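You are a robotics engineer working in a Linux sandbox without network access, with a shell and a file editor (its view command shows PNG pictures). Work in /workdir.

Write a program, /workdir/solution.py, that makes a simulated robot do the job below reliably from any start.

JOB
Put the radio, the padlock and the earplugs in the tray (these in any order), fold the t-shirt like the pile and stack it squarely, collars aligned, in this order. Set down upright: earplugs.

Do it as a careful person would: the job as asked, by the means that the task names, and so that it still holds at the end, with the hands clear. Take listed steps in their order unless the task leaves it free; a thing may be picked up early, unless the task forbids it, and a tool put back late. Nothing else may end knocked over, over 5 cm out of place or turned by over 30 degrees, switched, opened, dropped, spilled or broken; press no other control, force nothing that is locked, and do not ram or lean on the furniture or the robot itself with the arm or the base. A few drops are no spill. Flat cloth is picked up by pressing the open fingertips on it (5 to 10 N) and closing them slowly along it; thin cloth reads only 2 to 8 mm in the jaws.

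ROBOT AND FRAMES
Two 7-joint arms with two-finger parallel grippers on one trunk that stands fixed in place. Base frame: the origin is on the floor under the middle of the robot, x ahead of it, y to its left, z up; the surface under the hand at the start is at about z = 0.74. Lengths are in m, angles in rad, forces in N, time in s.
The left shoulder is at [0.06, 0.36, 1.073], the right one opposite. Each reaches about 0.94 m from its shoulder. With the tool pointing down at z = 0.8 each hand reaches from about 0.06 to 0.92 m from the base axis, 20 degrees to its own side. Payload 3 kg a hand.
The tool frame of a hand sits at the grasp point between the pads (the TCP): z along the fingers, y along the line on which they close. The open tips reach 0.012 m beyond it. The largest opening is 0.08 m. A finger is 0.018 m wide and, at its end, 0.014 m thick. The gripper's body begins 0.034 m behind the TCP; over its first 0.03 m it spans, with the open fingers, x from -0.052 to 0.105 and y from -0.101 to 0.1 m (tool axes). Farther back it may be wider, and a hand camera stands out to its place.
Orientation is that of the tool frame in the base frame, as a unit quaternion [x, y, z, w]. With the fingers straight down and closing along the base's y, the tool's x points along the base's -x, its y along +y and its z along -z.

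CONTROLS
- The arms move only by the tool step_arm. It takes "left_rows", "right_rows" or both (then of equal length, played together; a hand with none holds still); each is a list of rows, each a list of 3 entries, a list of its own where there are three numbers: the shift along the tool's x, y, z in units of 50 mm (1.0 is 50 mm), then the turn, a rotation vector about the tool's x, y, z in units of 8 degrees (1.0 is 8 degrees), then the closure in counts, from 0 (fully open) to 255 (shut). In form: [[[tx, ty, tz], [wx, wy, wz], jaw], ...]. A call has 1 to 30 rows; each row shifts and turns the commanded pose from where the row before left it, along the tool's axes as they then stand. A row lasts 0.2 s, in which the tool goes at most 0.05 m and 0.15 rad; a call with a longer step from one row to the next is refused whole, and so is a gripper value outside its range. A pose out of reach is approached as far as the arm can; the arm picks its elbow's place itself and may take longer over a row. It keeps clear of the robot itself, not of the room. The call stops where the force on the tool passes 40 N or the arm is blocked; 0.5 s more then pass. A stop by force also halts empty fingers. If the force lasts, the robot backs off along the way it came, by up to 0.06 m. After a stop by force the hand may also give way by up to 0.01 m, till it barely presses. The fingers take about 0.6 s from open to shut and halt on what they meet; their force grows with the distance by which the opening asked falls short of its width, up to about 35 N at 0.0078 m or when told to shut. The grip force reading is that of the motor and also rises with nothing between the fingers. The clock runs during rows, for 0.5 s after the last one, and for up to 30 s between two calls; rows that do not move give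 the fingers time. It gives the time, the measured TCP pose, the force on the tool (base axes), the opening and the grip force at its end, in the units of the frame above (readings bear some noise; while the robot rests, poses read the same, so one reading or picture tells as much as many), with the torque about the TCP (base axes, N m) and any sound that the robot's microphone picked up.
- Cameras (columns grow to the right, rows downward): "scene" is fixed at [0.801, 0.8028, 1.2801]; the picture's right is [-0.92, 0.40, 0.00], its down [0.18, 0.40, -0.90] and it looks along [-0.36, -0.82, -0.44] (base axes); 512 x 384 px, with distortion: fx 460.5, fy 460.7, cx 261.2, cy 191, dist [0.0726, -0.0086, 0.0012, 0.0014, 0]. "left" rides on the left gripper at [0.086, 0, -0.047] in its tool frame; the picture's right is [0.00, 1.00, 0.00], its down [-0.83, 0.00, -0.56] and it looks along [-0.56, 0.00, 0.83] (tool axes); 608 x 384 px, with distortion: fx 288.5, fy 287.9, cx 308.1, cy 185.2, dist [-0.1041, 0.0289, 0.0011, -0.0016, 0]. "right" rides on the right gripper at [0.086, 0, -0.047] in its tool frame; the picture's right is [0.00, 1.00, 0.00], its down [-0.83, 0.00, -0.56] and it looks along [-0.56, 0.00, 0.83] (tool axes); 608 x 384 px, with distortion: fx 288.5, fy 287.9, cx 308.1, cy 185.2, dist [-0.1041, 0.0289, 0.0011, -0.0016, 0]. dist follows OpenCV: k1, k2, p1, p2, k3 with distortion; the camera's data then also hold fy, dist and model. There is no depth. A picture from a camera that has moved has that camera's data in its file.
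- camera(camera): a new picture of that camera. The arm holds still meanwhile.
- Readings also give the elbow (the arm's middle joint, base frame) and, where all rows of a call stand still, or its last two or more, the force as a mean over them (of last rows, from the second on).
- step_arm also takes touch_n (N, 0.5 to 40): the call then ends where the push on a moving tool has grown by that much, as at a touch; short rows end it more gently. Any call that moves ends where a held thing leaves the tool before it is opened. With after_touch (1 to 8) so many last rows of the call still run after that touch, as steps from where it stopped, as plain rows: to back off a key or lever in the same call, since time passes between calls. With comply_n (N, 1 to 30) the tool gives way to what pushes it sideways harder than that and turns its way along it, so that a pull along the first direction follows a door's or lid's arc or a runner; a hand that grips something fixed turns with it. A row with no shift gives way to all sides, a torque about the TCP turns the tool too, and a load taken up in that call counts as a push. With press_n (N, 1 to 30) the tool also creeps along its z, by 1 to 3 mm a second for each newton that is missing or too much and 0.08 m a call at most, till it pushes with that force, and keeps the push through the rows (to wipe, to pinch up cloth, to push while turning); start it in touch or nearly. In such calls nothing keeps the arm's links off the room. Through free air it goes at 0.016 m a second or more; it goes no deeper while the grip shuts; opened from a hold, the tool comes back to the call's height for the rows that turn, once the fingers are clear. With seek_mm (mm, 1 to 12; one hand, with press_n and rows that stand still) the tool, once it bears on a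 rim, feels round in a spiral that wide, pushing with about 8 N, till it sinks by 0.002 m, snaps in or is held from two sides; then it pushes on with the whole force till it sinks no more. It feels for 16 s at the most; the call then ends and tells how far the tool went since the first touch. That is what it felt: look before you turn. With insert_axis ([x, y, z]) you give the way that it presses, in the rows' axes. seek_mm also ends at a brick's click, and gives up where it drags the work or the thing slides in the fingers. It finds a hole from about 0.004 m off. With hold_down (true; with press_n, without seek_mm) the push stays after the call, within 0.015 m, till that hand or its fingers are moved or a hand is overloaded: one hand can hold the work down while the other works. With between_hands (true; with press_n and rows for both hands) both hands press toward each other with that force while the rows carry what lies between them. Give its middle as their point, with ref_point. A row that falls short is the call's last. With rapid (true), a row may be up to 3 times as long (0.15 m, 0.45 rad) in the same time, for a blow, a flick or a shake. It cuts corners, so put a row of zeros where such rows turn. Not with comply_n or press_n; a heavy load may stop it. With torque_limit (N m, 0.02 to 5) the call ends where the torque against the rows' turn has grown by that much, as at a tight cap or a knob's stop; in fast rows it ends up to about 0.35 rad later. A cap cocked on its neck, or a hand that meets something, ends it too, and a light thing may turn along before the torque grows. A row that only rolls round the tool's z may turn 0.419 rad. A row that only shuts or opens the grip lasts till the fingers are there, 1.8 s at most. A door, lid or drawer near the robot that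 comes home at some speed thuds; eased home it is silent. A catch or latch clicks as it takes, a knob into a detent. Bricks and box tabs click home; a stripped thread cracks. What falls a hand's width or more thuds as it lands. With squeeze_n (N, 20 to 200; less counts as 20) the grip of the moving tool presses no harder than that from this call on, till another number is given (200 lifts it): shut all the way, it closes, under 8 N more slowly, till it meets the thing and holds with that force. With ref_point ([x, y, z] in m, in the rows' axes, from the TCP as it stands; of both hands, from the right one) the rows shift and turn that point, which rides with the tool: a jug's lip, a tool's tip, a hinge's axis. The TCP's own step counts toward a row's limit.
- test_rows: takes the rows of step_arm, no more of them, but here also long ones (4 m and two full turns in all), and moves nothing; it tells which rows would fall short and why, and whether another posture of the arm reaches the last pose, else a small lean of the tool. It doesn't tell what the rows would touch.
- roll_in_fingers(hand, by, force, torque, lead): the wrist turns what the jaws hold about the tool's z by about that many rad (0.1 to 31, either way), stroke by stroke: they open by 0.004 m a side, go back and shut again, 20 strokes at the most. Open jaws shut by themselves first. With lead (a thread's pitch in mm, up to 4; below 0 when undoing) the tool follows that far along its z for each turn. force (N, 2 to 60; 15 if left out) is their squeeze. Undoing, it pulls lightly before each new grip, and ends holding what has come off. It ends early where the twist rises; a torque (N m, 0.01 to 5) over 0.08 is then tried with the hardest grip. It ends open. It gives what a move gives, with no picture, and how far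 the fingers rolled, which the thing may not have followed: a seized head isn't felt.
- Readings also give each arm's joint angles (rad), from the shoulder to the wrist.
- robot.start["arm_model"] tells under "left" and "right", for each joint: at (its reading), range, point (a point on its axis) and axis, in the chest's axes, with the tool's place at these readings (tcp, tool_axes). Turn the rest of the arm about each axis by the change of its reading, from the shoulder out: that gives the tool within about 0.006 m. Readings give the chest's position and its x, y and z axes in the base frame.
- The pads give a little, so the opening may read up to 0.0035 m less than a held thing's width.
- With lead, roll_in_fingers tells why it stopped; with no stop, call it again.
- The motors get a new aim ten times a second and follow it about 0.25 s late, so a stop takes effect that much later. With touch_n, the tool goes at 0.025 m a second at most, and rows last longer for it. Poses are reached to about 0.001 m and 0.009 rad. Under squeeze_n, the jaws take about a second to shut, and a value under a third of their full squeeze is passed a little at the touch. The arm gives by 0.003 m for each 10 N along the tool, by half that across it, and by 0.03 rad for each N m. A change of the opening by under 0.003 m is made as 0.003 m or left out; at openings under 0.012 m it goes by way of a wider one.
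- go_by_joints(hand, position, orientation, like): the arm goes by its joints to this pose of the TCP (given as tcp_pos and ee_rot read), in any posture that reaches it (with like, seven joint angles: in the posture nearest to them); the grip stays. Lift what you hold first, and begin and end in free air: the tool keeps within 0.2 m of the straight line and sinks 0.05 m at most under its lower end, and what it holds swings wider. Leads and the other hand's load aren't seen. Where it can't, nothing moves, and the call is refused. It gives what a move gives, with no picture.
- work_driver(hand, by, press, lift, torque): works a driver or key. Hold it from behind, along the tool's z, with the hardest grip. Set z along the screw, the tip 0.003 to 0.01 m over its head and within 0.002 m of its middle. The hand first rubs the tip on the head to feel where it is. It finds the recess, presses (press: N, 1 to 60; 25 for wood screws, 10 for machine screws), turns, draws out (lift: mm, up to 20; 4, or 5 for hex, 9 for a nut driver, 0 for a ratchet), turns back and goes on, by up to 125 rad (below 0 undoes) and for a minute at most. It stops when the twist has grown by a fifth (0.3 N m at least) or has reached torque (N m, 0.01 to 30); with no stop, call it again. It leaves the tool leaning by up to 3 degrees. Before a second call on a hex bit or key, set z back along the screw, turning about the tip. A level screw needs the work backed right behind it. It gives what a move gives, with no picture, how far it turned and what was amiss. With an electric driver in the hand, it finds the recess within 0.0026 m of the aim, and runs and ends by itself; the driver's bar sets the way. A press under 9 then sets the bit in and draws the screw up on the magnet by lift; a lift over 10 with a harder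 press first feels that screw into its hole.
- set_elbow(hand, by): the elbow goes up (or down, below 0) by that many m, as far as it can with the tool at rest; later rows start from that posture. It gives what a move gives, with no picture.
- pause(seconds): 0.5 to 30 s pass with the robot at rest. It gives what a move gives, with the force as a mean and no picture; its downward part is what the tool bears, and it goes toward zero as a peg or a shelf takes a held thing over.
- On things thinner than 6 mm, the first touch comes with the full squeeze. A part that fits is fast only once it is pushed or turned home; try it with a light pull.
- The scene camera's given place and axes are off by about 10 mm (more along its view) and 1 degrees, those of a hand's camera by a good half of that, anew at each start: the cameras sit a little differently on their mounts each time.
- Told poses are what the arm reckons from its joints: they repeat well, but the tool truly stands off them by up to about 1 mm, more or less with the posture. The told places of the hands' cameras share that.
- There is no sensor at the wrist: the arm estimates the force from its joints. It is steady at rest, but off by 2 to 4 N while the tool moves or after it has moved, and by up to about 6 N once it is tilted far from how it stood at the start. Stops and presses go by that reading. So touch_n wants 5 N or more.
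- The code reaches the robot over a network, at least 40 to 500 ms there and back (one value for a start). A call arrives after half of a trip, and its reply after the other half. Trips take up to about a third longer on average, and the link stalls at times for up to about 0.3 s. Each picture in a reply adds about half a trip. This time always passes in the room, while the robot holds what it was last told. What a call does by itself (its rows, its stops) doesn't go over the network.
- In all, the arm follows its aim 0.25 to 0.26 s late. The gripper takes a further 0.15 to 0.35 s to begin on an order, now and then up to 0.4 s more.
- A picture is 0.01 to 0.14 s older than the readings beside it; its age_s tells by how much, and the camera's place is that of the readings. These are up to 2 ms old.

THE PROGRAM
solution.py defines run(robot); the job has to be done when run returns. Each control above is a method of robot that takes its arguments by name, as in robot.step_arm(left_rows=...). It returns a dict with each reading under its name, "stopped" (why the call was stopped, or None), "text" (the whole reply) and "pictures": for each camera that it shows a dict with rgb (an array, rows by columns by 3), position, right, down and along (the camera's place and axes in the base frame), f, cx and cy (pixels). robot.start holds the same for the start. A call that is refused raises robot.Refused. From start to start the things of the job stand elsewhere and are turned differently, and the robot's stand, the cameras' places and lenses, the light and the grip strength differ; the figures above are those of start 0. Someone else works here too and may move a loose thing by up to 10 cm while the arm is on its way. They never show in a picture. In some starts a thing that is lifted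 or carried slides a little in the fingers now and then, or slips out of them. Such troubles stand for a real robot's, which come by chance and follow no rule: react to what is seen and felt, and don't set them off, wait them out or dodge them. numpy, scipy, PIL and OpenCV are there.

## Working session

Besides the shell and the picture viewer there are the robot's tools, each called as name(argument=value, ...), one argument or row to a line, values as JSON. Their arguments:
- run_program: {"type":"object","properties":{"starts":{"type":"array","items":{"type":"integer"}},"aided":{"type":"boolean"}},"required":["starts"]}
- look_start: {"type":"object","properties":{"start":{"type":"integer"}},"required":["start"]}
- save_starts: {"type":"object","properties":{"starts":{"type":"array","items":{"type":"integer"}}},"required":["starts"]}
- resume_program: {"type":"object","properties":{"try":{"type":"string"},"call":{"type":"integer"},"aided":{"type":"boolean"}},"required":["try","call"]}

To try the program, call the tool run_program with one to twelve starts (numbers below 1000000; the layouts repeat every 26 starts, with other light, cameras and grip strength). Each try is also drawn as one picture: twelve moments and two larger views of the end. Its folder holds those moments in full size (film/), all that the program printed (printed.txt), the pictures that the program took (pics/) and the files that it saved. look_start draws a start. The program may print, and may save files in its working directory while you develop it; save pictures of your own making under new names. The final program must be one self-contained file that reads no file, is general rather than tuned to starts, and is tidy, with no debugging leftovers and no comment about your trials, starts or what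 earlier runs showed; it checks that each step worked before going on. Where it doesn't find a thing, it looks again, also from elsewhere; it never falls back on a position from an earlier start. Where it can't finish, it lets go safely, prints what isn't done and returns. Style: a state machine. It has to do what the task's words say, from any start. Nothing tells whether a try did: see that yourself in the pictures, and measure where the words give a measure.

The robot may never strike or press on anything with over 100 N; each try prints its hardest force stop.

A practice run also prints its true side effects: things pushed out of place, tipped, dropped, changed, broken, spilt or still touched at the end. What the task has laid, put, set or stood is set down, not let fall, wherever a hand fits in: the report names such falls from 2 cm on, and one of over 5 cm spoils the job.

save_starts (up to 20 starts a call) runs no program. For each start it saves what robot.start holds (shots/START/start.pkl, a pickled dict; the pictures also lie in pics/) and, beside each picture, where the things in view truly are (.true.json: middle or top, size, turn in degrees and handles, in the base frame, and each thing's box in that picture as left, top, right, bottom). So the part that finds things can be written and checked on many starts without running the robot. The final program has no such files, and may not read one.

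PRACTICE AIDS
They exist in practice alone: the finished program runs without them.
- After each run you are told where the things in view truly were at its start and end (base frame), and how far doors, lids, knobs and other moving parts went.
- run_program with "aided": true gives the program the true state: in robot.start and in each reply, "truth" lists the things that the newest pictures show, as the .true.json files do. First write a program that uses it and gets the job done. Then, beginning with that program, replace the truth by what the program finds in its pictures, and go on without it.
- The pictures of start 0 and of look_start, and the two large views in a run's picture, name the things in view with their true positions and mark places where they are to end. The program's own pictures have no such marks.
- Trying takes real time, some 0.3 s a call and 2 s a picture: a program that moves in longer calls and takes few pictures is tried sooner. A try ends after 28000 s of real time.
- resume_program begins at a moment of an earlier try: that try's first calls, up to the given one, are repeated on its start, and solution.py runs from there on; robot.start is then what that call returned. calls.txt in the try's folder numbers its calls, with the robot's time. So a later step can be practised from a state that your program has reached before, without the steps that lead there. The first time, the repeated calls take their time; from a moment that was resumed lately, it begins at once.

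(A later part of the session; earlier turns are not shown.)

```bash
cd /workdir && cat src/a_head.py src/b_view.py src/c_arm.py
```

```text
"""Put the radio, padlock and earplugs in the tray, then fold the t-shirt and stack it on the pile."""
import itertools
import math
import time
from collections import Counter

import cv2
import numpy as np
from scipy import ndimage
from scipy.optimize import least_squares, minimize
from scipy.spatial.transform import Rotation

HANDS = ("left", "right")
OTHER = {"left": "right", "right": "left"}
SIDE = {"left": 1.0, "right": -1.0}
TABLE_Z = 0.74
UP = np.array([0.0, 0.0, 1.0])
FINGERS_DOWN = np.diag([-1.0, 1.0, -1.0])
QUARTER = math.pi / 2


class Trouble(Exception):
    """A step could not be carried out."""


# ---------------------------------------------------------------- geometry

def turn(vector):
    """Rotation matrix of a rotation vector."""
    x, y, z = vector
    angle = math.sqrt(x * x + y * y + z * z)
    if angle < 1e-15:
        return np.eye(3)
    k = np.array([[0.0, -z, y], [z, 0.0, -x], [-y, x, 0.0]]) / angle
    return np.eye(3) + math.sin(angle) * k + (1 - math.cos(angle)) * (k @ k)


def turn_vector(matrix):
    return Rotation.from_matrix(matrix).as_rotvec()


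def wrap(angle, period=2 * math.pi):
    return (angle + period / 2) % period - period / 2


def heading(angle):
    return np.array([math.cos(angle), math.sin(angle)])


def angle_of(v):
    return math.atan2(v[1], v[0])


def unit(v):
    return np.asarray(v, float) / max(np.linalg.norm(v), 1e-9)


def left_of(v):
    return np.array([-v[1], v[0]])


def at(xy, height):
    """The point over xy at a height above the table."""
    return np.array([xy[0], xy[1], TABLE_Z + height])


def pose(xy, height, yaw=0.0, pitch=0.0, roll=0.0):
    """Fingers down, the camera looking along yaw; pitch swings the fingers the way it looks, roll to its left."""
    return np.array([xy[0], xy[1], TABLE_Z + height, yaw, pitch, roll])


def aimed(xy, height, yaw, pitch):
    """The pose from which the hand's camera has a place on the table in the middle of its picture."""
    ahead = -0.086 * math.cos(pitch) - 0.047 * math.sin(pitch)
    ahead += (height + 0.047 * math.cos(pitch) - 0.086 * math.sin(pitch)) * math.tan(pitch + 0.54)
    return pose(xy - ahead * heading(yaw), height, yaw, pitch)


def raised(p, height):
    """The same pose at another height above the table."""
    return np.r_[p[:2], TABLE_Z + height, p[3:]]


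def tool_axes(p):
    return turn((0, 0, p[3])) @ turn((p[5], -p[4], 0)) @ FINGERS_DOWN


def rectangle(centre, angle, half):
    along = heading(angle)
    return np.array([centre + i * half[0] * along + j * half[1] * left_of(along)
                     for i, j in ((1, 1), (-1, 1), (-1, -1), (1, -1))])


def disk(radius):
    r = max(1, int(round(radius)))
    return cv2.getStructuringElement(cv2.MORPH_ELLIPSE, (2 * r + 1, 2 * r + 1))


def opened(mask, radius):
    return cv2.morphologyEx(mask.astype(np.uint8), cv2.MORPH_OPEN, disk(radius)) > 0


def closed(mask, radius):
    return cv2.morphologyEx(mask.astype(np.uint8), cv2.MORPH_CLOSE, disk(radius)) > 0


def grown(mask, radius):
    return cv2.distanceTransform((~mask).astype(np.uint8), cv2.DIST_L2, 5) <= radius + 0.01


def shrunk(mask, radius):
    return ~grown(~mask, radius)


def filled(mask):
    outlines, _ = cv2.findContours(mask.astype(np.uint8), cv2.RETR_EXTERNAL, cv2.CHAIN_APPROX_SIMPLE)
    return cv2.drawContours(np.zeros(mask.shape, np.uint8), outlines, -1, 1, cv2.FILLED) > 0


def hull(mask):
    outline = cv2.convexHull(cv2.findNonZero(mask.astype(np.uint8)))
    return cv2.fillConvexPoly(np.zeros(mask.shape, np.uint8), outline, 1) > 0


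def blobs(mask, least=1):
    """The connected parts of a mask with at least so many pixels, largest first."""
    count, labels, stats, _ = cv2.connectedComponentsWithStats(mask.astype(np.uint8))
    order = sorted(range(1, count), key=lambda i: -stats[i, cv2.CC_STAT_AREA])
    return [labels == i for i in order if stats[i, cv2.CC_STAT_AREA] >= least]


# ---------------------------------------------------------------- pictures

class Grid:
    """A top view of a patch of table: rows run along x, columns along y."""

    def __init__(self, low, high, step):
        self.low, self.step = np.array(low, float), step
        xs, ys = (np.arange(low[i], high[i], step) for i in (0, 1))
        self.xy = np.stack(np.meshgrid(xs, ys, indexing="ij"), -1)
        self.shape = self.xy.shape[:2]

    @classmethod
    def around(cls, centre, half, step):
        return cls(np.asarray(centre) - half, np.asarray(centre) + half, step)

    def cell(self, xy):
        return (np.asarray(xy) - self.low) / self.step

    def read(self, field, xy, outside=0.0):
        cells = np.moveaxis(self.cell(xy).reshape(-1, 2), -1, 0)
        values = ndimage.map_coordinates(field.astype(np.float32, copy=False), cells, order=1, cval=outside)
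        return values.reshape(np.shape(xy)[:-1])

    def area(self, mask):
        return float(mask.sum()) * self.step ** 2

    def fill(self, polygon):
        mask = np.zeros(self.shape, np.uint8)
        cv2.fillPoly(mask, [np.round(self.cell(polygon)[:, ::-1] * 16).astype(np.int32)], 1, shift=4)
        return mask > 0

    def outline(self, mask):
        """The outer contour of a blob, anticlockwise, as table coordinates."""
        found, _ = cv2.findContours(mask.astype(np.uint8), cv2.RETR_EXTERNAL, cv2.CHAIN_APPROX_NONE)
        points = self.low + max(found, key=len)[:, 0, ::-1] * self.step
        return points if cv2.contourArea(points.astype(np.float32), True) > 0 else points[::-1]

    def depth(self, mask):
        """Signed distance to the mask's border, positive inside."""
        inside = cv2.distanceTransform(mask.astype(np.uint8), cv2.DIST_L2, 5)
        outside = cv2.distanceTransform((~mask).astype(np.uint8), cv2.DIST_L2, 5)
        return np.clip(np.where(mask, inside - 0.5, 0.5 - outside) * self.step, -2, 2).astype(np.float32)


class View:
    """A hand camera's picture with its lens model and its colours relative to the table's green."""

    def __init__(self, picture, hand, gap=0.08, green=None):
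        self.hand = hand
        self.rgb = np.ascontiguousarray(picture["rgb"])
        u, _, vt = np.linalg.svd(np.array([picture[k] for k in ("right", "down", "along")], float).T)
        self.told = np.array(picture["position"], float), u @ vt
        self.mount(np.zeros(6))
        self.lens = np.array([[picture["f"], 0, picture["cx"]],
                              [0, picture.get("fy", picture["f"]), picture["cy"]], [0, 0, 1.0]])
        self.dist = np.array(picture.get("dist", np.zeros(5)), float)
        self.clear = ~self.fingers(gap)
        self.colour = self.log_colour(self.rgb)
        self.green = self.table_colour(green)

    def mount(self, error):
        """Apply the shift and turn by which the camera sits off its told place."""
        self.position = self.told[0] + self.told[1] @ error[:3]
        self.axes = self.told[1] @ turn(error[3:])

    def fingers(self, gap):
        mask = np.zeros(self.rgb.shape[:2], np.uint8)
        mount = np.array([[0, -0.827, -0.562], [1, 0, 0], [0, -0.562, 0.827]])
        for side in (-1, 1):
            corners = [(x, side * (gap / 2 + y), z) for x in (-0.017, 0.017)
                       for y, z in ((-0.007, 0.018), (0.022, 0.018), (-0.007, -0.015), (0.02, -0.04), (0.047, -0.04))]
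            rays = (np.array(corners) - (0.086, 0, -0.047)) @ mount
            cv2.fillConvexPoly(mask, cv2.convexHull(self.pixels(rays).astype(np.int32)), 1)
        return mask > 0

    @staticmethod
    def log_colour(rgb):
        """Red over green, blue over green and brightness, all as logarithms."""
        log = np.log(cv2.GaussianBlur(rgb.astype(np.float32), (0, 0), 0.8) + 4)
        return np.stack([log[..., 0] - log[..., 1], log[..., 2] - log[..., 1], log.mean(-1)], -1)

    def hide(self, points):
        """Mark what lies behind the body that these points span as not seen."""
        pixels = self.project(points)
        pixels = pixels[pixels[:, 0] != -1000].astype(np.int32)
        if len(pixels) > 2:
            self.clear &= cv2.fillConvexPoly(np.zeros(self.clear.shape, np.uint8), cv2.convexHull(pixels), 1) == 0

    def hide_ball(self, centre, radius):
        sight = unit(centre - self.position)
        side = unit(np.cross(sight, self.axes[:, 1]))
        self.hide([centre + radius * turn(a * sight) @ side for a in np.arange(12) * math.pi / 6])

    def table_colour(self, fallback):
        red, blue = self.colour[..., 0], self.colour[..., 1]
        guess = self.clear & (red < -0.06) & (red > -0.4) & (blue < -0.06) & (blue > -0.45)
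        if guess.sum() < 4000:
            return np.array([-0.16, -0.18, 4.5]) if fallback is None else fallback
        return np.median(self.colour[guess], 0)

    def pixels(self, rays):
        depth = np.maximum(rays[..., 2], 1e-3)
        x, y = rays[..., 0] / depth, rays[..., 1] / depth
        r2 = np.minimum(x * x + y * y, 3.0)
        k1, k2, p1, p2, k3 = self.dist
        gain = 1 + r2 * (k1 + r2 * (k2 + r2 * k3))
        u = x * gain + 2 * p1 * x * y + p2 * (r2 + 2 * x * x)
        v = y * gain + p1 * (r2 + 2 * y * y) + 2 * p2 * x * y
        return np.stack([u * self.lens[0, 0] + self.lens[0, 2], v * self.lens[1, 1] + self.lens[1, 2]], -1)

    def project(self, points):
        rays = (np.asarray(points, float) - self.position) @ self.axes
        pixels = self.pixels(rays)
        pixels[rays[..., 2] < 0.4 * np.linalg.norm(rays, axis=-1)] = -1000
        return pixels

    def top(self, grid, height=0.0, within=True):
        """The picture as seen from above, as if everything lay at one height."""
        return Top(self, grid, height, within)


class Top:
    """A view laid onto a grid, with masks of the colours that matter."""

    def __init__(self, view, grid, height, within):
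        self.view, self.grid, self.height = view, grid, height
        points = np.dstack([grid.xy, np.full(grid.shape, TABLE_Z + height)])
        pixels = view.project(points).astype(np.float32)
        self.seen = (cv2.remap(view.clear.astype(np.float32), pixels, None, cv2.INTER_LINEAR) > 0.99) & within
        colour = cv2.remap(view.colour, pixels, None, cv2.INTER_LINEAR) - view.green.astype(np.float32)
        self.redness, self.blueness, self.light = np.moveaxis(colour, -1, 0)

    @property
    def table(self):
        return self.seen & (np.abs(self.redness) < 0.085) & (np.abs(self.blueness) < 0.11)

    @property
    def blue(self):
        return self.seen & (self.blueness - self.redness > 0.27) & (self.blueness > 0.25)

    @property
    def orange(self):
        return self.seen & (self.redness > 0.55) & (self.blueness < -0.2)

    @property
    def red(self):
        return self.seen & (self.redness > 0.48) & (self.blueness > -0.05)

    @property
    def yellow(self):
        return self.seen & (self.redness > 0.17) & (self.redness < 0.55) & (self.blueness < -0.3)

    @property
    def grey(self):
        return (self.seen & (self.blueness > 0.1) & (self.redness > 0.04) & (self.redness < 0.4)
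                & (self.blueness - self.redness < 0.22))


def radio_mask(top):
    """Dull grey blobs, made whole across the display, which is as green as the table."""
    step, coloured = top.grid.step, grown(top.blue | top.yellow | top.seen & (top.redness > 0.45), 2)
    plain = opened(closed(top.seen & (top.blueness > 0.1) & ~coloured, 0.002 / step), 0.006 / step)
    mask = np.zeros_like(plain)
    for part in blobs(closed(plain, 0.019 / step) & ~coloured, 0.001 / step ** 2):
        if np.median(top.light[part]) < 0.15 and top.grey[part].mean() > 0.4:
            mask |= hull(part) if top.grid.area(part) < 0.009 else part
    return mask


def padlock_mask(top):
    """Red with what it encloses; in the tray, whose glow reddens other things, only strong red counts."""
    red = top.red & ((top.redness > 0.75) | ~grown(opened(top.orange, 2), 0.02 / top.grid.step))
    return filled(closed(red, 0.013 / top.grid.step))


def earplugs_mask(top):
    return filled(closed(top.yellow, 0.004 / top.grid.step))


def tray_mask(top):
    return filled(closed(top.orange, 0.004 / top.grid.step))


def table_pattern(top):
    """The faint mottling of the bare table, and where it can be seen."""
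    bare = shrunk(closed(top.table, 1), 5)
    weight = bare.astype(np.float32)

    def mean(sigma):
        return cv2.GaussianBlur(top.light * weight, (0, 0), sigma) / (cv2.GaussianBlur(weight, (0, 0), sigma) + 1e-4)

    fine = mean(1.0) - 2 * mean(5.0) + mean(7.0)
    return np.clip(fine, -0.015, 0.015) * weight, bare


def calibrate(views, grid):
    """Find how each hand's camera sits off its told place, by matching the table's mottling between views."""
    patterns = [table_pattern(v.top(grid)) for v in views]
    size, slack, matches = 32, 9, []
    for (i, (first, first_ok)), (j, (second, second_ok)) in itertools.combinations(enumerate(patterns), 2):
        both = first_ok & second_ok
        for r in range(slack, grid.shape[0] - size - slack, size // 2):
            for c in range(slack, grid.shape[1] - size - slack, size // 2):
                if both[r:r + size, c:c + size].mean() < 0.7:
                    continue
                score = cv2.matchTemplate(second[r - slack:r + size + slack, c - slack:c + size + slack],
                                          first[r:r + size, c:c + size], cv2.TM_CCOEFF_NORMED)
                a, b = np.unravel_index(score.argmax(), score.shape)
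                if score[a, b] < 0.4 or not (0 < a < 2 * slack and 0 < b < 2 * slack):
                    continue
                peak = [(lo - hi) / (2 * (lo + hi - 2 * score[a, b]) - 1e-9)
                        for lo, hi in ((score[a - 1, b], score[a + 1, b]), (score[a, b - 1], score[a, b + 1]))]
                here = grid.xy[r, c] + (size - 1) / 2 * grid.step
                matches.append((i, j, *here, *(here + (np.array([a, b]) - slack + peak) * grid.step), score[a, b]))
    if len(matches) < 12:
        return {h: np.zeros(6) for h in HANDS}
    matches = np.array(matches)
    pairs = matches[:, :2].astype(int)
    spots = np.dstack([matches[:, 2:6].reshape(-1, 2, 2), np.full(pairs.shape, TABLE_Z)])
    origins, frames = np.array([v.position for v in views]), np.array([v.axes for v in views])
    rays = np.einsum("nka,nkab->nkb", spots - origins[pairs], frames[pairs])
    spread = np.tile([0.004] * 3 + [0.008] * 3, 2)

    def misfit(x):
        error = dict(zip(HANDS, (x * spread).reshape(2, 6)))
        origin = np.array([v.told[0] + v.told[1] @ error[v.hand][:3] for v in views])[pairs]
        way = np.einsum("nkab,nkb->nka", np.array([v.told[1] @ turn(error[v.hand][3:]) for v in views])[pairs], rays)
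        hits = origin[..., :2] + way[..., :2] * ((TABLE_Z - origin[..., 2]) / way[..., 2])[..., None]
        gap = (hits[:, 0] - hits[:, 1]) / 0.0015
        return np.r_[(gap * matches[:, 6:] / (1 + (gap ** 2).sum(1, keepdims=True)) ** 0.3).ravel(), 0.7 * x]

    x = least_squares(misfit, np.zeros(12), loss="soft_l1").x
    return dict(zip(HANDS, (x * spread).reshape(2, 6)))



# ---------------------------------------------------------------- arms

class Arm:
    """One arm's kinematics, to foresee whether it reaches a pose and where its links will pass."""

    SPAN = 0.692
    HAND_BALLS = np.array([(x, y, -0.05, 0.017) for x in (-0.017, 0.017) for y in (-0.086, 0.086)]
                          + [(0, y, -0.08, 0.032) for y in (-0.07, 0.07)]
                          + [(0.088, 0, -0.055, 0.022), (-0.032, 0, -0.058, 0.024), (0.05, 0, -0.125, 0.04),
                             (0, 0, -0.14, 0.055), (0, 0, -0.207, 0.062), (0, 0, -0.255, 0.05)])

    def __init__(self, model, chest, chest_axes):
        chest, chest_axes = np.array(chest), np.array(chest_axes)
        self.zero, self.limits = np.array(model["at"]), np.array(model["range"])
        self.points = chest + np.array(model["point"]) @ chest_axes
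        self.axes = np.array([unit(a) for a in np.array(model["axis"]) @ chest_axes])
        self.tcp = chest + np.array(model["tcp"]) @ chest_axes
        self.tool = (np.array(model["tool_axes"]) @ chest_axes).T
        self.shoulder = self.points[1]
        self.cross = np.array([np.cross(np.eye(3), a) for a in self.axes])

    def forward(self, joints):
        """The TCP, the tool's axes, and a point on and the direction of each joint's axis."""
        angles = (joints - self.zero)[:, None, None]
        turns = np.eye(3) + np.sin(angles) * self.cross + (1 - np.cos(angles)) * (self.cross @ self.cross)
        rotation, shift = np.eye(3), np.zeros(3)
        points, axes = np.empty((7, 3)), np.empty((7, 3))
        for i in range(7):
            points[i], axes[i] = rotation @ self.points[i] + shift, rotation @ self.axes[i]
            rotation = rotation @ turns[i]
            shift = points[i] - rotation @ self.points[i]
        return rotation @ self.tcp + shift, rotation @ self.tool, points, axes

    def advance(self, joints, goal, free=np.ones(7), rounds=5):
        """The joints after the least motion of the free ones to a pose, and the arm's balls there; or None."""
        axes_wanted = tool_axes(goal)
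        for _ in range(rounds):
            tcp, tool, points, axes = self.forward(joints)
            spin = axes_wanted @ tool.T
            error = np.r_[goal[:3] - tcp, 0.5 * (spin - spin.T)[[2, 0, 1], [1, 2, 0]]]
            if np.abs(error).max() < 0.002:
                inside = (joints > self.limits[:, 0] - 0.005) & (joints < self.limits[:, 1] + 0.005)
                return (joints, self.balls(tcp, tool, points, axes)) if inside.all() else None
            jacobian = np.r_[np.cross(axes, tcp - points).T, axes.T] * free
            step = jacobian.T @ np.linalg.solve(jacobian @ jacobian.T + 1e-4 * np.eye(6), error)
            joints = joints + step * min(1.0, 0.5 / np.abs(step).max())
        return None

    def posture(self, goal, twist=0.0):
        """Joints for a pose with the elbow up, twisted to the left by so much; or None."""
        bearing = angle_of(goal[:2] - self.shoulder[:2])
        seed = np.array([bearing + twist, 0.3, -twist, 1.9, 0.0, 0.9, goal[3] - bearing])
        seed[[0, 2, 6]] *= np.sign(self.axes[[0, 2, 6], 2])
        reached = self.advance(seed, goal, np.array([1, 1, 0, 1, 1, 1, 1]), 20)
        return reached and reached[0]

    def balls(self, tcp, tool, points, axes):
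        """Balls (x, y, z, radius) that wrap the hand, the forearm and the elbow."""
        elbow, wrist = points[3], points[5]
        links = [(*elbow - 0.04 * axes[3], 0.07), (*elbow + 0.04 * axes[3], 0.07), (*(2 * elbow + wrist) / 3, 0.075),
                 (*wrist, 0.065), (*wrist - 0.075 * axes[5], 0.056), (*(elbow + 2 * wrist) / 3 - 0.07 * axes[5], 0.05)]
        return np.r_[np.c_[tcp + self.HAND_BALLS[:, :3] @ tool.T, self.HAND_BALLS[:, 3]], links]

    def wrist(self, places, p):
        """Where the wrist's centre and its bulge would be with the TCP at these places, turned like pose p."""
        along = tool_axes(p)[:, 2]
        flange = places - 0.207 * along
        back = self.shoulder - flange
        back -= (back @ along)[..., None] * along
        back /= np.linalg.norm(back, axis=-1, keepdims=True)
        return flange + 0.088 * back, flange + 0.088 * back + 0.075 * back @ np.cross(np.eye(3), along)

    def span(self, p):
        """How far the wrist's centre is from the shoulder in a pose."""
        return np.linalg.norm(self.wrist(p[:3], p)[0] - self.shoulder)

    def fits(self, places, p, walls):
        """A quick guess at whether the arm has reach and room with its TCP at these places."""
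        centre, bulge = self.wrist(places, p)
        roomy = [bulge[..., :2] @ normal - offset > 0.065 for normal, offset in walls]
        return np.all(roomy + [np.linalg.norm(centre - self.shoulder, axis=-1) < self.SPAN], 0)

    def clears_trunk(self, xy):
        """Whether the arm gets over these places without crossing too closely before the trunk."""
        offset = np.asarray(xy) - self.shoulder[:2]
        return -np.sign(self.shoulder[1]) * offset[..., 1] < 1.5 * offset[..., 0]

    def leaned(self, p):
        """The pose with the fingers swung outward by as little as brings it within reach."""
        if self.span(p) <= self.SPAN:
            return p
        outward = np.r_[0, 0, 0, 0, heading(angle_of(p[:2] - self.shoulder[:2]) - p[3])]
        low, high = 0.0, 1.25
        for _ in range(9):
            middle = (low + high) / 2
            low, high = (low, middle) if self.span(p + middle * outward) <= self.SPAN else (middle, high)
        return p + high * outward

    def lean(self, p):
        """By how much the fingers have to swing outward to reach a pose."""
        return np.linalg.norm(self.leaned(p) - p)

    def yaws(self, xy, yaw, period=2 * math.pi):
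        """All yaws equal to this one up to the period that the last joint can take over xy."""
        bearing = angle_of(np.asarray(xy) - self.shoulder[:2])
        low, high = np.sort(self.limits[6] * self.axes[6, 2] / abs(self.axes[6, 2])) + bearing
        first = low + 0.1 + (yaw - low - 0.1) % period
        return list(np.arange(first, high - 0.1, period))


class Body:
    """Both arms: their readings, their moves and their cameras."""

    def __init__(self, robot):
        self.robot, self.reply = robot, robot.start
        start = robot.start
        self.arms = {h: Arm(start["arm_model"][h], start["chest position"], start["chest axes"]) for h in HANDS}
        self.jaws = {h: self.counts(self.gap(h)) for h in HANDS}
        self.mounts = {h: np.zeros(6) for h in HANDS}
        self.greens = dict.fromkeys(HANDS)
        self.walls = []

    @staticmethod
    def counts(opening):
        return int(np.clip(round(255 * (1 - opening / 0.08)), 0, 255))

    def gap(self, hand):
        return self.reply[hand + "_finger_gap"]

    def joints(self, hand):
        return np.array(self.reply[hand + "_joint angles"], float)

    def axes(self, hand):
        return Rotation.from_quat(self.reply[hand + "_ee_rot"]).as_matrix()

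    def pose(self, hand):
        axes = self.axes(hand)
        lean = unit(axes[:2, 2]) * math.acos(np.clip(-axes[2, 2], -1, 1))
        yaw = angle_of((turn((lean[1], -lean[0], 0)).T @ axes @ FINGERS_DOWN)[:, 0])
        arm = self.arms[hand]
        rough = (angle_of(self.reply[hand + "_tcp_pos"][:2] - arm.shoulder[:2])
                 + self.joints(hand)[6] * np.sign(arm.axes[6, 2]))
        yaw = rough + wrap(yaw - rough)
        return np.r_[self.reply[hand + "_tcp_pos"], yaw, lean @ heading(yaw), lean @ left_of(heading(yaw))]

    def balls(self, hand):
        """Balls round the arm as it stands, with one for the fingers."""
        arm = self.arms[hand]
        return np.r_[arm.balls(*arm.forward(self.joints(hand))), [(*self.pose(hand)[:3], 0.02 + self.gap(hand) / 2)]]

    def view(self, picture, hand):
        view = View(picture, hand, self.gap(hand), self.greens[hand])
        view.mount(self.mounts[hand])
        for ball in self.balls(OTHER[hand]):
            view.hide_ball(ball[:3], ball[3] + 0.015)
        self.greens[hand] = view.green
        return view

    def look(self, hand):
        return self.view(self.robot.camera(camera=hand)["pictures"][hand], hand)

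    def sample(self, paths, shift, spin, lean=True, starts=None):
        """Cut the hands' paths, which have equally many waypoints, into common steps no longer than given."""
        hands = list(paths)
        corners = np.array([[(starts or {}).get(h, self.pose(h)), *paths[h]] for h in hands]).swapaxes(0, 1)

        def cost(a, b):
            gap = b - a
            return max(np.linalg.norm(gap[:, :3], axis=1).max() / shift, np.linalg.norm(gap[:, 3:], axis=1).max() / spin)

        def fitted(poses):
            return np.array([self.arms[h].leaned(p) for h, p in zip(hands, poses)]) if lean else poses

        steps, last = [], corners[0]
        for goal in corners[1:]:
            first, goal = last, fitted(goal)
            count = max(1, math.ceil(cost(first, goal) - 1e-6))
            for share in np.arange(1, count + 1) / count:
                here = fitted(first + (goal - first) * share)
                parts = max(1, math.ceil(cost(last, here) - 1e-6))
                steps += [last + (here - last) * i / parts for i in range(1, parts + 1)]
                last = here
        return {h: [s[i] for s in steps] for i, h in enumerate(hands)}

    def foresee(self, hand, path, start=None, lean=True, solids=()):
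        """The least room left to walls and solids along a path, and the pose and joints at its end."""
        first, joints = start or (self.pose(hand), self.joints(hand))
        steps = self.sample({hand: path}, 0.05, 0.25, lean, {hand: first})[hand]
        rooms = []
        for step in [first] + steps:
            reached = self.arms[hand].advance(joints, step)
            if reached is None:
                return -1.0, None
            joints, balls = reached
            rooms.append(self.room(balls, solids))
        return self.least(rooms), (steps[-1], joints)

    @staticmethod
    def least(rooms):
        """The least of these rooms, but for a first stretch on which the arm only gets out of a tight place."""
        first = next((i for i in range(1, len(rooms)) if rooms[i] < rooms[i - 1] - 0.001), len(rooms) - 1)
        return min(rooms[first:])

    def room(self, balls, solids):
        """The least room between balls and the table, the walls with what may hang on them, and solids."""
        bottoms = balls[:, 2] - balls[:, 3] - TABLE_Z
        trim = np.where(balls[:, 2] + balls[:, 3] > TABLE_Z + 0.11, 0.018, -0.008)
        return min([bottoms.min() + 0.003]
                   + [(balls[:, :2] @ normal - offset - balls[:, 3] - trim).min() for normal, offset in self.walls]
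                   + [np.maximum(s.distance(balls[:, :2]) - balls[:, 3], bottoms - s.height + 0.007).min() for s in solids])

    def posture(self, hand, goal, twist, solids):
        """Joints for a pose in which the arm is clear of walls and solids; or None."""
        arm = self.arms[hand]
        joints = arm.posture(goal, twist)
        return None if joints is None or self.room(arm.balls(*arm.forward(joints)), solids) < 0.01 else joints

    def play(self, steps, jaws, **options):
        """Send the steps as rows; tell whether the hands got to the last one."""
        count = len(next(iter(steps.values())))
        for first in range(0, count, 30):
            rows = {}
            for hand, poses in steps.items():
                place, axes = self.pose(hand)[:3], self.axes(hand)
                rows[hand + "_rows"] = []
                for p, jaw in zip(poses[first:first + 30], jaws[hand][first:]):
                    shift, spin = axes.T @ (p[:3] - place), turn_vector(axes.T @ tool_axes(p))
                    rows[hand + "_rows"].append([(shift / 0.05).tolist(), (spin / math.radians(8)).tolist(), int(jaw)])
                    place, axes, self.jaws[hand] = p[:3], tool_axes(p), int(jaw)
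            self.reply = self.robot.step_arm(**rows, **options)
            ends = {h: poses[:first + 30][-1] for h, poses in steps.items()}
            if self.reply["stopped"] or any(np.linalg.norm(self.pose(h)[:3] - p[:3]) > 0.007
                                            or abs(self.pose(h)[3] - p[3]) > 0.06 for h, p in ends.items()):
                return False
        return True

    def move(self, paths, speed=0.22, spin=0.68, opening=None, lean=True, **options):
        """Move the hands along their waypoints together; tell whether they arrived."""
        steps = self.sample(paths, 0.2 * speed, 0.2 * spin, lean)
        if speed > 0.22 or spin > 0.68:
            options["rapid"] = True
        jaws = {h: [self.jaws[h] if opening is None else self.counts(opening)] * len(steps[h]) for h in steps}
        return self.play(steps, jaws, **options)

    def travel(self, paths, **options):
        """A move through free air, which has to arrive."""
        if not self.move(paths, **options):
            raise Trouble(f"the arm did not get there ({self.reply['stopped'] or 'out of reach'})")

    def swing_room(self, hand, joints, solids=()):
        """The least room on the way to these joints when all of them turn evenly."""
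        arm, first = self.arms[hand], self.joints(hand)
        way = np.linspace(first, joints, 3 + int(np.abs(joints - first).max() / 0.25))
        return self.least([self.room(arm.balls(*arm.forward(q)), solids) for q in way])

    def swing(self, hand, goal, joints):
        """Go to a pose by the joints, in the posture given; tell whether the robot had a way there."""
        try:
            self.reply = self.robot.go_by_joints(hand=hand, position=goal[:3].tolist(), like=joints.tolist(),
                                                 orientation=Rotation.from_matrix(tool_axes(goal)).as_quat().tolist())
        except self.robot.Refused:
            return False
        if self.reply["stopped"] or np.linalg.norm(self.pose(hand)[:3] - goal[:3]) > 0.01:
            raise Trouble(f"the arm did not get there ({self.reply['stopped']})")
        return True

    def grip(self, openings, rows=1, **options):
        self.jaws.update({h: self.counts(width) for h, width in openings.items()})
        still = {h + "_rows": [[[0, 0, 0], [0, 0, 0], self.jaws[h]]] * rows for h in openings}
        self.reply = self.robot.step_arm(**still, **options)
```

```bash
cd /workdir && cat src/k_shirt.py
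```

```text
    # ------------------------------------------------------------ the t-shirt: opening it out

    def lane(self, half):
        """The middle and the half width of the free strip between tray and pile that is nearest to straight ahead."""
        low, high = self.table.across(self.tray.corners).max(), self.table.across(self.pile.corners).min()
        half = min(half, (high - low) / 2)
        return float(np.clip(0.0, low + half, high - half)), half

    def spot(self, deep, across):
        """A place on the table, counted from its edge or, where that is very near, from the hands' nearest work."""
        return self.table.place(deep + max(0.0, 0.36 - self.table.edge), across)

    def pair(self, across, *stations):
        """Paths for both hands, facing each other, through stations of depth, half distance and height."""
        return {h: [pose(self.spot(deep, across + SIDE[h] * half), height, self.table.yaw - SIDE[h] * QUARTER)
                    for deep, half, height in stations] for h in HANDS}

    def see(self, views, height=0.004):
        return Shirt(views, self.table, self.spot(0.25, self.lane(1.0)[0]), [self.tray, self.pile], height)

    def overview(self):
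        """The t-shirt as both hands see it from high up; after each miss they look from elsewhere."""
        body, middle = self.body, self.lane(0.3)[0] + (0.0, 0.12, -0.12)[self.troubles["t-shirt"] % 3]
        low = [h for h in HANDS if body.pose(h)[2] < TABLE_Z + 0.12]
        if low:
            body.travel({h: [raised(body.pose(h), 0.13)] for h in low})
        deep = max(0.13, self.table.deep(self.sheet.centre if self.sheet else self.spot(0.26, 0)) - 0.13)
        goals = {h: pose(self.table.place(deep, middle + SIDE[h] * 0.175), 0.45, self.table.yaw, -0.3) for h in HANDS}
        if self.heap is not None or not body.move({h: [p] for h, p in goals.items()}, speed=0.4, spin=1.6, opening=0.08):
            for hand in sorted(HANDS, key=lambda h: SIDE[h] * body.pose(h)[1]):
                self.go(hand, [goals[hand]])
        return self.see([body.look(h) for h in HANDS], 0.012 if self.sheet or self.halved else 0.005)

    def read_shirt(self):
        """See how the t-shirt lies and choose the step that fits."""
        shirt = self.shirt = self.overview()
        self.troubles["t-shirt"] = 0
        self.packet = shirt.packet() if self.halved else None
        if self.packet:
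            return "line_up"
        if self.home and np.linalg.norm(self.home.centre - self.pile.centre) > 0.04:
            return "return_pile"
        self.sheet = self.spread_sheet()
        if self.sheet and shirt.printed() is None:
            return self.next_fold()
        face_up, self.sheet, self.folds = self.sheet is not None, None, 0
        if self.heap or self.tow:
            return "tow_tip"
        if self.table.deep(shirt.outline).min() < 0.009 and self.table.deep(shirt.centre) < 0.26:
            self.goal = 0.07
            return "shift_shirt"
        self.halved, hem = False, shirt.body(self.table.inward, 0.12)
        if hem and abs(hem.half[1] - Shirt.HALF) < 0.022 and not face_up and self.shakes < 3:
            return "shake_out"
        return "take_pair" if self.laid_out else "take_tip"

    def tow_tip(self):
        """Take the tip at the heap's near left and tow it round to the right, so that another tip trails behind.

        A tip beyond the right hand's reach is towed the first part of the way by the left hand.
        """
        table, inward, left, yaw = self.table, self.table.inward, self.table.left, self.table.yaw
        self.park("left")
        if self.tow:
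            (tip, middle), into, shift = self.tow, inward, np.zeros(2)
        else:
            tip, into = self.shirt.tip(lambda xy: xy @ unit(left - inward))
            middle = table.place(min(table.deep(self.shirt.centre), max(0.24, 0.62 - table.edge)),
                                 max(table.across(self.shirt.centre), -0.03 if table.edge < 0.42 else 0.01))
            shift = middle - self.shirt.centre
        view = self.overlook(tip, 0.3, ["right"])
        if view:
            tip, into = self.see([view], 0.006).tip(lambda xy: -np.linalg.norm(xy - tip))
        grip, turning = tip + 0.02 * into, middle - 0.2 * inward + 0.03 * left
        hand = "right" if self.body.arms["right"].lean(pose(grip, 0.017)) < 0.2 else "left"
        self.make_way(hand, grip, turning)
        turned = self.cloth.yaw(hand, [grip], left_of(into), angle_of(into))
        self.cloth.pinch({hand: (pose(grip, 0.017, turned), 0 * into)}, 0.03)
        path = [pose(grip, 0.06, turned), pose(grip + shift, 0.06, turned)]
        if hand == "left":
            path += [pose(turning, 0.06, yaw), pose(turning, 0.022, yaw)]
        else:
            path += [pose(turning, 0.07, yaw), pose(middle - 0.18 * inward - 0.14 * left, 0.07, yaw + 0.8),
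                     pose(middle - 0.1 * inward - 0.27 * left, 0.08, yaw + QUARTER)]
        self.heap = None
        try:
            self.cloth.carry({hand: path}, spin=1.0)
        finally:
            self.tow = self.body.pose(hand)[:2], middle
        if hand == "left":
            self.cloth.release([hand])
            return "tow_tip"
        self.tow, self.tail = None, ("left", middle + 0.02 * inward, 0.22, unit(inward + 0.7 * left))
        return "take_second"

    def take_tip(self):
        """Take a near tip with the right hand: on the right, or on the left to turn the print to the table."""
        table, arm = self.table, self.body.arms["right"]
        way = (1 if self.shirt.printed() else -1) * table.left - table.inward
        tip, into = self.shirt.tip(lambda xy: 0.15 * xy @ way - arm.lean(pose(xy, 0.017)) - (table.deep(xy) < 0.009))
        self.park("left", far=True)
        self.cloth.pinch({"right": self.cloth.tip_grip("right", tip, into, 0.018, table.yaw + 0.8)}, 0.03)
        return "hoist"

    def hoist(self):
        """Let the t-shirt hang from one hand, then trail it toward that hand's side, which lays its lowest tip bare."""
        hand = "right" if self.cloth.holds("right") else "left"
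        side, (middle, room) = SIDE[hand], self.lane(0.29)
        self.body.grip({OTHER[hand]: 0.08})
        self.park(OTHER[hand], far=True)
        here, yaw = self.body.pose(hand), self.table.yaw - side * QUARTER
        self.cloth.carry({hand: [raised(here, max(0.35, here[2] - TABLE_Z)),
                                 pose(self.spot(0.19, middle - side * 0.13), 0.58, yaw)]}, spin=1.0)
        self.cloth.carry({hand: [pose(self.spot(0.18, middle + side * 0.03), 0.42, yaw),
                                 pose(self.spot(0.16, middle + side * (room - 0.04)), 0.2, yaw)]})
        self.tail = OTHER[hand], self.spot(0.17, middle + side * (room - 0.46)), 0.3, -side * self.table.left
        return "take_second"

    def take_second(self):
        """Take the trailing tip with the free hand."""
        hand, above, height, trail = self.tail
        yaw = self.table.yaw - SIDE[hand] * QUARTER
        self.body.travel({hand: [pose(above, height, yaw, -0.15)]}, speed=0.4, spin=1.5, opening=0.08)
        tip, into = self.see([self.body.look(hand)], 0.006).tip(lambda xy: xy @ trail)
        self.cloth.pinch({hand: self.cloth.tip_grip(hand, tip, into, 0.011, yaw)}, 0.028)
        return "open_out"

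    def take_pair(self):
        """Where opening out has not laid the hem bare, take the tip that hung lowest and the one farthest from it."""
        table = self.table
        lowest = self.shirt.tip(lambda xy: -0.5 * table.deep(xy) - (table.deep(xy) < 0.009))
        tips = sorted((lowest, self.shirt.tip(lambda xy: np.linalg.norm(xy - lowest[0]))), key=lambda t: -table.across(t[0]))
        self.laid_out = False
        self.cloth.pinch({h: self.cloth.tip_grip(h, *tip, 0.015, table.yaw - SIDE[h] * QUARTER)
                          for h, tip in zip(HANDS, tips)}, 0.03)
        return "open_out"

    def open_out(self):
        """Let the t-shirt hang between the hands and draw it onto the table, which leaves its hem near and smooth."""
        middle, room = self.lane(0.29)
        half = min(0.23, room - 0.03)
        start = max(-0.04, 0.305 - self.table.edge)
        low = 0.27 if start < -0.025 else 0.365
        start -= self.table.deep(self.spot(0, 0))
        end = self.farthest(middle, start + 0.42, half, 0.05, 0.35)
        self.cloth.carry(self.pair(middle, (0.12, 0.17, 0.25), (start + 0.02, 0.23, 0.4)), speed=0.3, spin=1.0)
        self.cloth.carry(self.pair(middle, (start, 0.23, low), (start + 0.09, 0.23, low - 0.09),
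                                   (start + 0.24, half, low / 2 - 0.025), (end, half, 0.05)), speed=0.25)
        self.cloth.release(HANDS)
        self.laid_out, self.shakes = True, 0
        return "read_shirt"

    def shake_out(self):
        """Lift the t-shirt by the corners of its hem and lay it toward the robot, which leaves it flat."""
        box, middle = self.shirt.body(self.table.inward, 0.12), self.lane(0.25)[0]
        self.laid_out, self.shakes = False, self.shakes + 1
        self.cloth.pinch({h: (pose(box.point(0.03 - box.half[0], SIDE[h] * (box.half[1] - 0.022)), 0.017,
                                   box.angle - SIDE[h] * QUARTER), -box.along) for h in HANDS}, 0.028)
        far = self.farthest(middle, 0.505, 0.155, 0.48, 1.0)
        end = min(0.03, far - 0.46)
        self.cloth.carry(self.pair(middle, (0.12, 0.135, 0.15), (0.2, 0.155, 0.5)), speed=0.3)
        self.cloth.carry(self.pair(middle, (far, 0.155, 0.485)), spin=1.0)
        self.cloth.carry(self.pair(middle, *[(far, 0.155, 0.478)] * 3, (far - 0.15, 0.155, 0.32), (end + 0.05, 0.155, 0.05),
                                   (end, 0.155, 0.022)), spin=1.0)
        self.cloth.release(HANDS)
        return "read_shirt"

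    def farthest(self, across, deep, half, height, lean):
        """The depth, up to the given one, that the pair of hands reaches without leaning by more than so much."""
        while deep > 0 and any(self.body.arms[h].lean(path[0]) > lean
                               for h, path in self.pair(across, (deep, half, height)).items()):
            deep -= 0.005
        return deep

    # ------------------------------------------------------------ the t-shirt: folding it

    def spread_sheet(self):
        """The box of the body from hem to collar, where the t-shirt lies spread at full length; else None."""
        shirt, box = self.shirt, self.sheet
        if box is None:
            box = shirt.body(self.table.inward, 0.19)
            if box is None or abs(box.half[1] - Shirt.HALF) > 0.012:
                return None
        elif self.folds >= 4 and self.overhang() > 0.01:
            box = shirt.midline(box)
        neck, hem = shirt.neck(box), box.point(-box.half[0], 0)
        if neck is None and self.sheet:
            end = shirt.reach(box.centre, box.along, np.linspace(-0.06, 0.06, 13)).max()
            neck = box.point(end, 0) if abs(end - box.half[0]) < 0.04 else None
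        if neck is None:
            return None
        along = unit(neck - hem)
        near = shirt.reach(neck, -along, np.linspace(-0.05, 0.05, 5))
        overhangs = self.table.deep(neck - near.max() * along) < 0.012
        if near.min() < (0.3 if overhangs else 0.43) or shirt.area < 0.16 * near.min():
            return None
        length = max(2 * box.half[0] if self.sheet else Shirt.LENGTH, near.max()) if overhangs else np.median(near)
        return Solid(neck - length / 2 * along, angle_of(along), (length / 2, Shirt.HALF), 0.0)

    def flap(self):
        """The next part of a side to fold in: that side's hand, where to take the part and where to lay it.

        The sleeves come first, then the hem's corners, which go a little farther in, then whatever still juts out.
        """
        shirt = self.shirt
        sheet = shirt.midline(self.sheet) if self.folds >= 4 else self.sheet
        hem = Solid(sheet.point(-sheet.half[0], 0), sheet.angle, (0, 0), 0.0)
        outline = hem.local(shirt.outline)
        for part, hand in itertools.product(("sleeve", "corner", "rest") if self.folds < 8 else (), HANDS):
            side = SIDE[hand]
            if part == "sleeve":
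                reaches = shirt.reach(hem.centre, side * left_of(hem.along), -side * np.linspace(0.31, 0.37, 5))
                ahead, reach, limit, fold = 0.34, np.median(reaches), 0.14, 0.096
            elif part == "corner":
                ahead, reach = outline[np.argmax(outline @ (-0.9, side))] * (1, side) + (0.016, 0)
                limit, fold = 0.113, 0.084
            else:
                ahead, reach = outline[np.argmax(outline @ (-0.03, side))] * (1, side)
                limit, fold = 0.119 + 0.03 * ahead, 0.09
            if reach > limit:
                width = reach - 0.023
                width -= np.clip(0.055 - min(s.distance(hem.point(ahead, side * width)) for s in (self.tray, self.pile)), 0, 0.035)
                ahead += max(0.0, 0.014 - self.table.deep(hem.point(ahead, side * width)))
                return hand, hem.point(ahead, side * width), hem.point(ahead, side * min(2 * fold - width, width - 0.06))
        return None

    def next_fold(self):
        """The hem has to lie on the table for the sides to be folded, and to hang over its edge for the last fold."""
        flap = self.flap()
        if flap and (self.overhang() < 0.03 or self.table.deep(flap[1]) > 0.04):
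            return "fold_side"
        self.goal = self.overhang() + 0.015 if flap else -self.setback()
        self.folds = self.folds if flap else max(4, self.folds)
        return "shift_shirt" if self.goal else "fold_half"

    def fold_side(self):
        own, grip, landing = self.flap()
        out, arms = SIDE[own] * left_of(self.sheet.along), self.body.arms
        hand = min(HANDS, key=lambda h: max(arms[h].lean(pose(xy, 0.02)) for xy in (grip, landing)) + 0.3 * (h != own))
        if hand != own:
            self.park(own, far=True)
        yaw = self.cloth.yaw(hand, [grip, landing], out)
        self.folds += 1
        self.cloth.pinch({hand: (pose(grip, 0.017, yaw), out)}, 0.028)
        self.cloth.carry({hand: self.cloth.arc(grip, landing, yaw)}, speed=0.12)
        self.cloth.release([hand])
        return "read_shirt"

    def collar_grips(self):
        """For each hand a grip on its corner at the strip's collar end, so far out that both hands have room."""
        strip, outline, grips = self.shirt.midline(self.sheet), self.shirt.outline, {}
        for hand in HANDS:
            ahead, aside = (strip.local(outline) * (1, SIDE[hand])).T
            corner = outline[np.argmax(ahead + 0.93 * aside + 3 * np.minimum(aside - 0.083, 0))]
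            out = heading(strip.angle + SIDE[hand] * 0.6)
            grips[hand] = pose(corner - 0.03 * out, 0.017, angle_of(out) - SIDE[hand] * QUARTER, 0.2), out
        return grips

    def overhang(self):
        """By how much the strip's hem reaches past the table's edge."""
        return -self.table.deep(self.sheet.point(-self.sheet.half[0], 0))

    def setback(self):
        """How far to draw the strip back for its hem to hang over the edge and both hands to reach its collar end."""
        grips = self.collar_grips()
        for back in np.arange(0, 0.3, 0.005):
            shift = -back * self.table.inward
            if self.overhang() + back > OVERHANG - 0.005 and all(
                    self.body.arms[h].lean(p + np.r_[0.019 * out + shift, 0, 0, 0, 0]) < 0.03 for h, (p, out) in grips.items()):
                break
        return back and back + 0.012

    def shift_shirt(self):
        """Slide the t-shirt inward or outward, pressing as near to its leading end as can be."""
        table, shirt, sheet = self.table, self.shirt, self.sheet
        axis, shift = sheet or Solid(shirt.centre, table.yaw, (0, 0), 0.0), self.goal * table.inward
        hand = "left" if table.across(axis.centre) > -0.06 else "right"
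        inside = shirt.grid.depth(shirt.mask)
        press = max((axis.point(ahead, 0) for ahead in np.arange(-0.2, 0.1, 0.005)), key=lambda xy: (
            min(table.deep([xy, xy + shift]).min(), 0.07), min(shirt.grid.read(inside, xy), 0.05),
            -max(self.body.arms[hand].lean(pose(p, 0.02)) for p in (xy, xy + shift)), xy @ shift))
        self.park(OTHER[hand])
        self.cloth.slide(hand, [pose(xy, 0, axis.angle) for xy in (press, press + shift)], (0.03 if sheet else 0.05, 0.016), 7)
        self.sheet = sheet and sheet.shifted(shift)
        return "read_shirt"

    def fold_half(self):
        """Fold the collar end over onto the hem, where the collar falls open over the edge; then slide the packet in.

        Lifting the collar end draws the strip in until no more of it hangs over the edge than is safe.
        """
        strip, grips, paths = self.shirt.midline(self.sheet), self.collar_grips(), {}
        crease = self.overhang() - OVERHANG
        self.cloth.pinch(grips, 0.038, least=0.0023)
        for hand, (grip, _) in grips.items():
            ahead, aside = strip.local(grip[:2]) + (0.18 * crease, SIDE[hand] * 0.005)
            paths[hand] = [pose(strip.point(crease + share * ahead, aside), height, *grip[3:]) for share, height in TURNOVER]
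        self.cloth.carry(paths, speed=0.15)
        self.cloth.release(HANDS)
        self.halved = True
        self.packet = Solid(strip.point(crease - 0.12, 0), strip.angle + math.pi, (0.12, 0.105), 0.03)
        self.body.travel({h: [raised(self.body.pose(h), 0.17)] for h in HANDS})
        self.park("right")
        press = strip.point(crease - 0.085, 0)
        shift = (0.225 - self.table.deep(press)) * self.table.inward
        self.cloth.slide("left", [pose(xy, 0, strip.angle) for xy in (press, press + shift)])
        self.packet = self.packet.shifted(shift)
        return "line_up"

    # ------------------------------------------------------------ the t-shirt: stacking it

    @staticmethod
    def astride(box, ahead, height):
        """Poses for both hands, facing each other across the axis of the packet or the pile."""
        return {h: pose(box.point(ahead, SIDE[h] * 0.078), height, box.angle - SIDE[h] * QUARTER, 0.12) for h in HANDS}

    def strain(self, poses):
        return max(self.body.arms[h].lean(p) for h, p in poses.items())

    def station(self, pile, margin):
        """Where the packet has to lie for both hands to draw it onto a pile that stands so; None if they cannot."""
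        table = self.table
        across = table.across(pile.corners).min() - 0.15 - margin
        station = Solid(table.place(table.deep(pile.corners).max() + 0.03, across), table.yaw, self.packet.half, 0.03)
        roomy = across > table.across(self.tray.corners).max() + 0.17 + margin / 2
        reached = (self.strain(self.astride(station, margin - 0.1, 0.02)) < 0.03
                   and self.strain(self.astride(pile, 0.115 + margin, 0.278)) < 0.45)
        return station if roomy and reached else None

    def berth(self, view):
        """The nearest place at which both hands reach over the pile and to which it can be pushed; or None."""
        pile, table = self.pile, self.table
        if self.station(pile, self.margin - 0.02):
            return pile
        grid = Grid.around(pile.centre, 0.3, 0.003)
        top = view.top(grid)
        clutter = grid.xy[opened(top.seen & ~top.table, 3) & (pile.distance(grid.xy) > 0.03) & table.covers(grid)]
        ways = [heading(table.yaw + a) for a in np.radians(np.arange(180, 281, 5))]
        ways = [way for way in ways if self.cloth.can_shove(pile, way, clutter)]
        places = []
        for way in ways:
            along = (pile.shifted(length * way) for length in np.arange(0.03, 0.5, 0.01))
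            along = (p for p in along if table.deep(p.centre) > 0.11 and self.distance("left", p.centre) > 0.425)
            places += itertools.islice((p for p in along if self.station(p, self.margin)), 1)
        return min(places, key=lambda place: np.linalg.norm(place.centre - pile.centre), default=None)

    def see_pile(self, height=PILE_HEIGHT):
        view = self.overlook(self.pile.centre, 0.38, ["left"]) or self.body.look("left")
        pile = find_pile([view], self.pile, height)
        if pile is None:
            raise Trouble("the pile does not show as it should")
        self.pile = pile
        return view

    def see_packet(self):
        view = self.overlook(self.packet.centre, 0.36, ["left"]) or self.body.look("left")
        self.shirt = Shirt([view], self.table, self.packet.centre, [self.tray, self.pile], 0.015)
        self.packet = self.shirt.packet()
        if self.packet is None:
            raise Trouble("the folded t-shirt has lost its shape")

    def line_up(self):
        """Choose the next move that brings the pile within reach of both hands and the packet beside it."""
        self.park("right")
        view = self.see_pile()
        self.home = self.home or self.pile
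        berth = self.berth(view)
        if berth is None and self.table.deep(self.pile.centre) > 0.22:
            return "pull_pile"
        if berth is None:
            self.margin -= 0.012
            return "line_up" if self.margin > -0.02 else self.give_up()
        self.see_packet()
        if self.refolds < 2 and (max(self.shirt.jut(self.packet, side) for side in (1, -1)) > 0.027
                                 or np.abs(self.packet.half - self.pile.half - 0.003).max() > 0.015):
            return self.refold("the t-shirt is not folded like the pile")
        station = self.station(berth, self.margin) or self.station(berth, self.margin - 0.02)
        offset, twist = station.local(self.packet.centre), wrap(station.angle - self.packet.angle)
        if (abs(twist) > 0.2 or not -0.02 < offset[0] < 0.04 or not -0.03 < offset[1] < 0.025
                or self.strain(self.astride(self.packet, -0.105, 0.02)) > 0.05):
            self.goal = station
            return "slide_packet"
        self.goal = berth
        return "stack" if berth is self.pile else "push_pile"

    def slide_packet(self):
        """Twist the packet round, so that its collar points away, and slide it to its station."""
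        packet, goal = self.packet, self.goal
        hand = min(HANDS, key=lambda h: self.distance(h, goal.centre))
        outward = goal.centre - self.shoulders[hand][:2]
        offset = goal.local(goal.centre - max(0.0, np.linalg.norm(outward) - 0.765) * unit(outward))
        twist = wrap(goal.angle - packet.angle)
        yaw = angle_of(outward) - SIDE[hand] * 0.8 - twist / 2
        pivot = packet.centre + max(0.0, 0.17 - self.table.deep(packet.centre)) * self.table.inward
        turning = [pose(pivot, 0, yaw), pose(pivot, 0, yaw + twist)] if abs(twist) > 0.8 else []
        self.make_way(hand, packet.centre, goal.centre)
        self.cloth.slide(hand, [pose(packet.point(*offset), 0, yaw), *turning,
                                pose(goal.point(*offset) + 0.04 * (goal.centre - packet.centre), 0, yaw + 1.03 * twist)])
        self.packet = goal
        return "line_up"

    def pull_pile(self):
        """Draw a pile whose far side is out of reach nearer by pressing on its top, along which the fingers slip."""
        outward = self.pile.centre - self.shoulders["left"][:2]
        way, yaw = -unit(outward), angle_of(outward)
        press = self.pile.centre + max(-0.02, np.linalg.norm(outward) - 0.79) * way
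        self.cloth.slide("left", [pose(xy, 0, yaw) for xy in (press, press + 0.11 * way)], (0.06, 0.054), 8, 0.02)
        self.pile = self.pile.shifted(0.06 * way)
        return "line_up"

    def push_pile(self):
        self.pile = self.cloth.shove(self.pile, self.goal.centre - self.pile.centre)
        return "line_up"

    def stack(self):
        """Lift the packet by its fold till it hangs, and lay it on the pile from the far edge toward the near one."""
        packet, pile, grips = self.packet, self.pile, {}
        for hand, grip in self.astride(packet, 0.0, 0.017).items():
            fold = self.shirt.reach(grip[:2], -packet.along, (-0.006, 0, 0.006)).mean()
            grips[hand] = grip - np.r_[(fold - 0.034) * packet.along, 0, 0, 0, 0], -packet.along
        self.body.travel({h: [raised(p, 0.25) + np.r_[SIDE[h] * 0.04 * self.table.left, 0, 0, 0, 0]]
                          for h, (p, _) in grips.items()}, speed=0.35, spin=1.6)
        self.cloth.pinch(grips, 0.047, press=8)

        def over(box, *stations):
            return {h: [self.astride(box, packet.local(grips[h][0][:2])[0] + ahead, height)[h]
                        + np.r_[SIDE[h] * 0.003 * left_of(box.along), 0, 0, 0, 0]
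                        for ahead, height in stations] for h in HANDS}

        self.cloth.carry(over(packet, *LIFTING), speed=0.15)
        self.cloth.carry(over(pile, LAYING[0]), speed=0.12)
        self.cloth.carry(over(pile, *LAYING[1:]), speed=0.1)
        self.cloth.release(HANDS, 0.04)
        self.body.travel({h: [raised(self.body.pose(h), 0.2)] for h in HANDS}, speed=0.15)
        return "check_stack"

    def check_stack(self):
        """See from above each side whether the t-shirt covers the pile squarely, collar on collar, with nothing sticking out."""
        pile = self.pile
        self.park("right")
        views = {side: self.overlook(pile.point(0.06, side * 0.12), 0.38, ["left"], pile.angle) or self.body.look("left")
                 for side in (1, -1)}
        stack = find_pile(views.values(), pile, STACK_HEIGHT)
        if stack:
            jut = max(Shirt([view], None, stack.centre, [], 0.05).jut(stack, side) for side, view in views.items())
            overlap = np.abs(pile.local(stack.corners)).max(0) - pile.half
            self.stacked = jut < 0.017 and overlap.max() < 0.035 and abs(wrap(stack.angle - pile.angle)) < 0.2
            self.pile = stack
        self.ending = self.stacked or self.refolds >= 2
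        return "return_pile" if self.ending else "unstack"

    def unstack(self):
        """Lift a t-shirt that lies badly off the pile and put it back where it was taken."""
        yaw, grip, rest = self.table.yaw - QUARTER, self.pile.point(0.03, -0.03), self.packet.point(-0.06, 0)
        self.cloth.pinch({"left": (pose(grip, 0.017, yaw), np.zeros(2))}, 0.04, floor=PILE_HEIGHT)
        self.cloth.carry({"left": [pose(grip, 0.46, yaw), pose(rest, 0.46, yaw), pose(rest, 0.05, yaw)]})
        self.cloth.release(["left"])
        self.see_pile()
        return self.refold("the t-shirt did not lie neatly on the pile")

    def refold(self, reason):
        print(f"Folding again: {reason}")
        self.refolds, self.halved, self.sheet = self.refolds + 1, False, None
        return "read_shirt"

    def return_pile(self):
        """Push the pile, with or without the t-shirt on it, back to where it stood, and steer it to its old turn."""
        pile = self.pile
        shift = self.cloth.leg(pile, self.home.point(0.005, 0.006))
        if shift is None:
            return "finish" if self.ending else "read_shirt"
        twist = np.clip(wrap(self.home.angle - pile.angle), *np.array([-1, 1]) * min(0.2, 1.2 * np.linalg.norm(shift)))
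        self.park("right")
        self.go("left", [raised(self.cloth.pusher(pile, unit(shift)), 0.17)])
        run_up = RUN_UP if pile.height == PILE_HEIGHT else 0.018
        self.pile = self.cloth.shove(pile, shift, twist, run_up + 0.01 * self.troubles["pile"])
        self.troubles["pile"] += np.linalg.norm(self.pile.centre - pile.centre) < 0.005
        self.see_pile(pile.height)
        return "return_pile"
```

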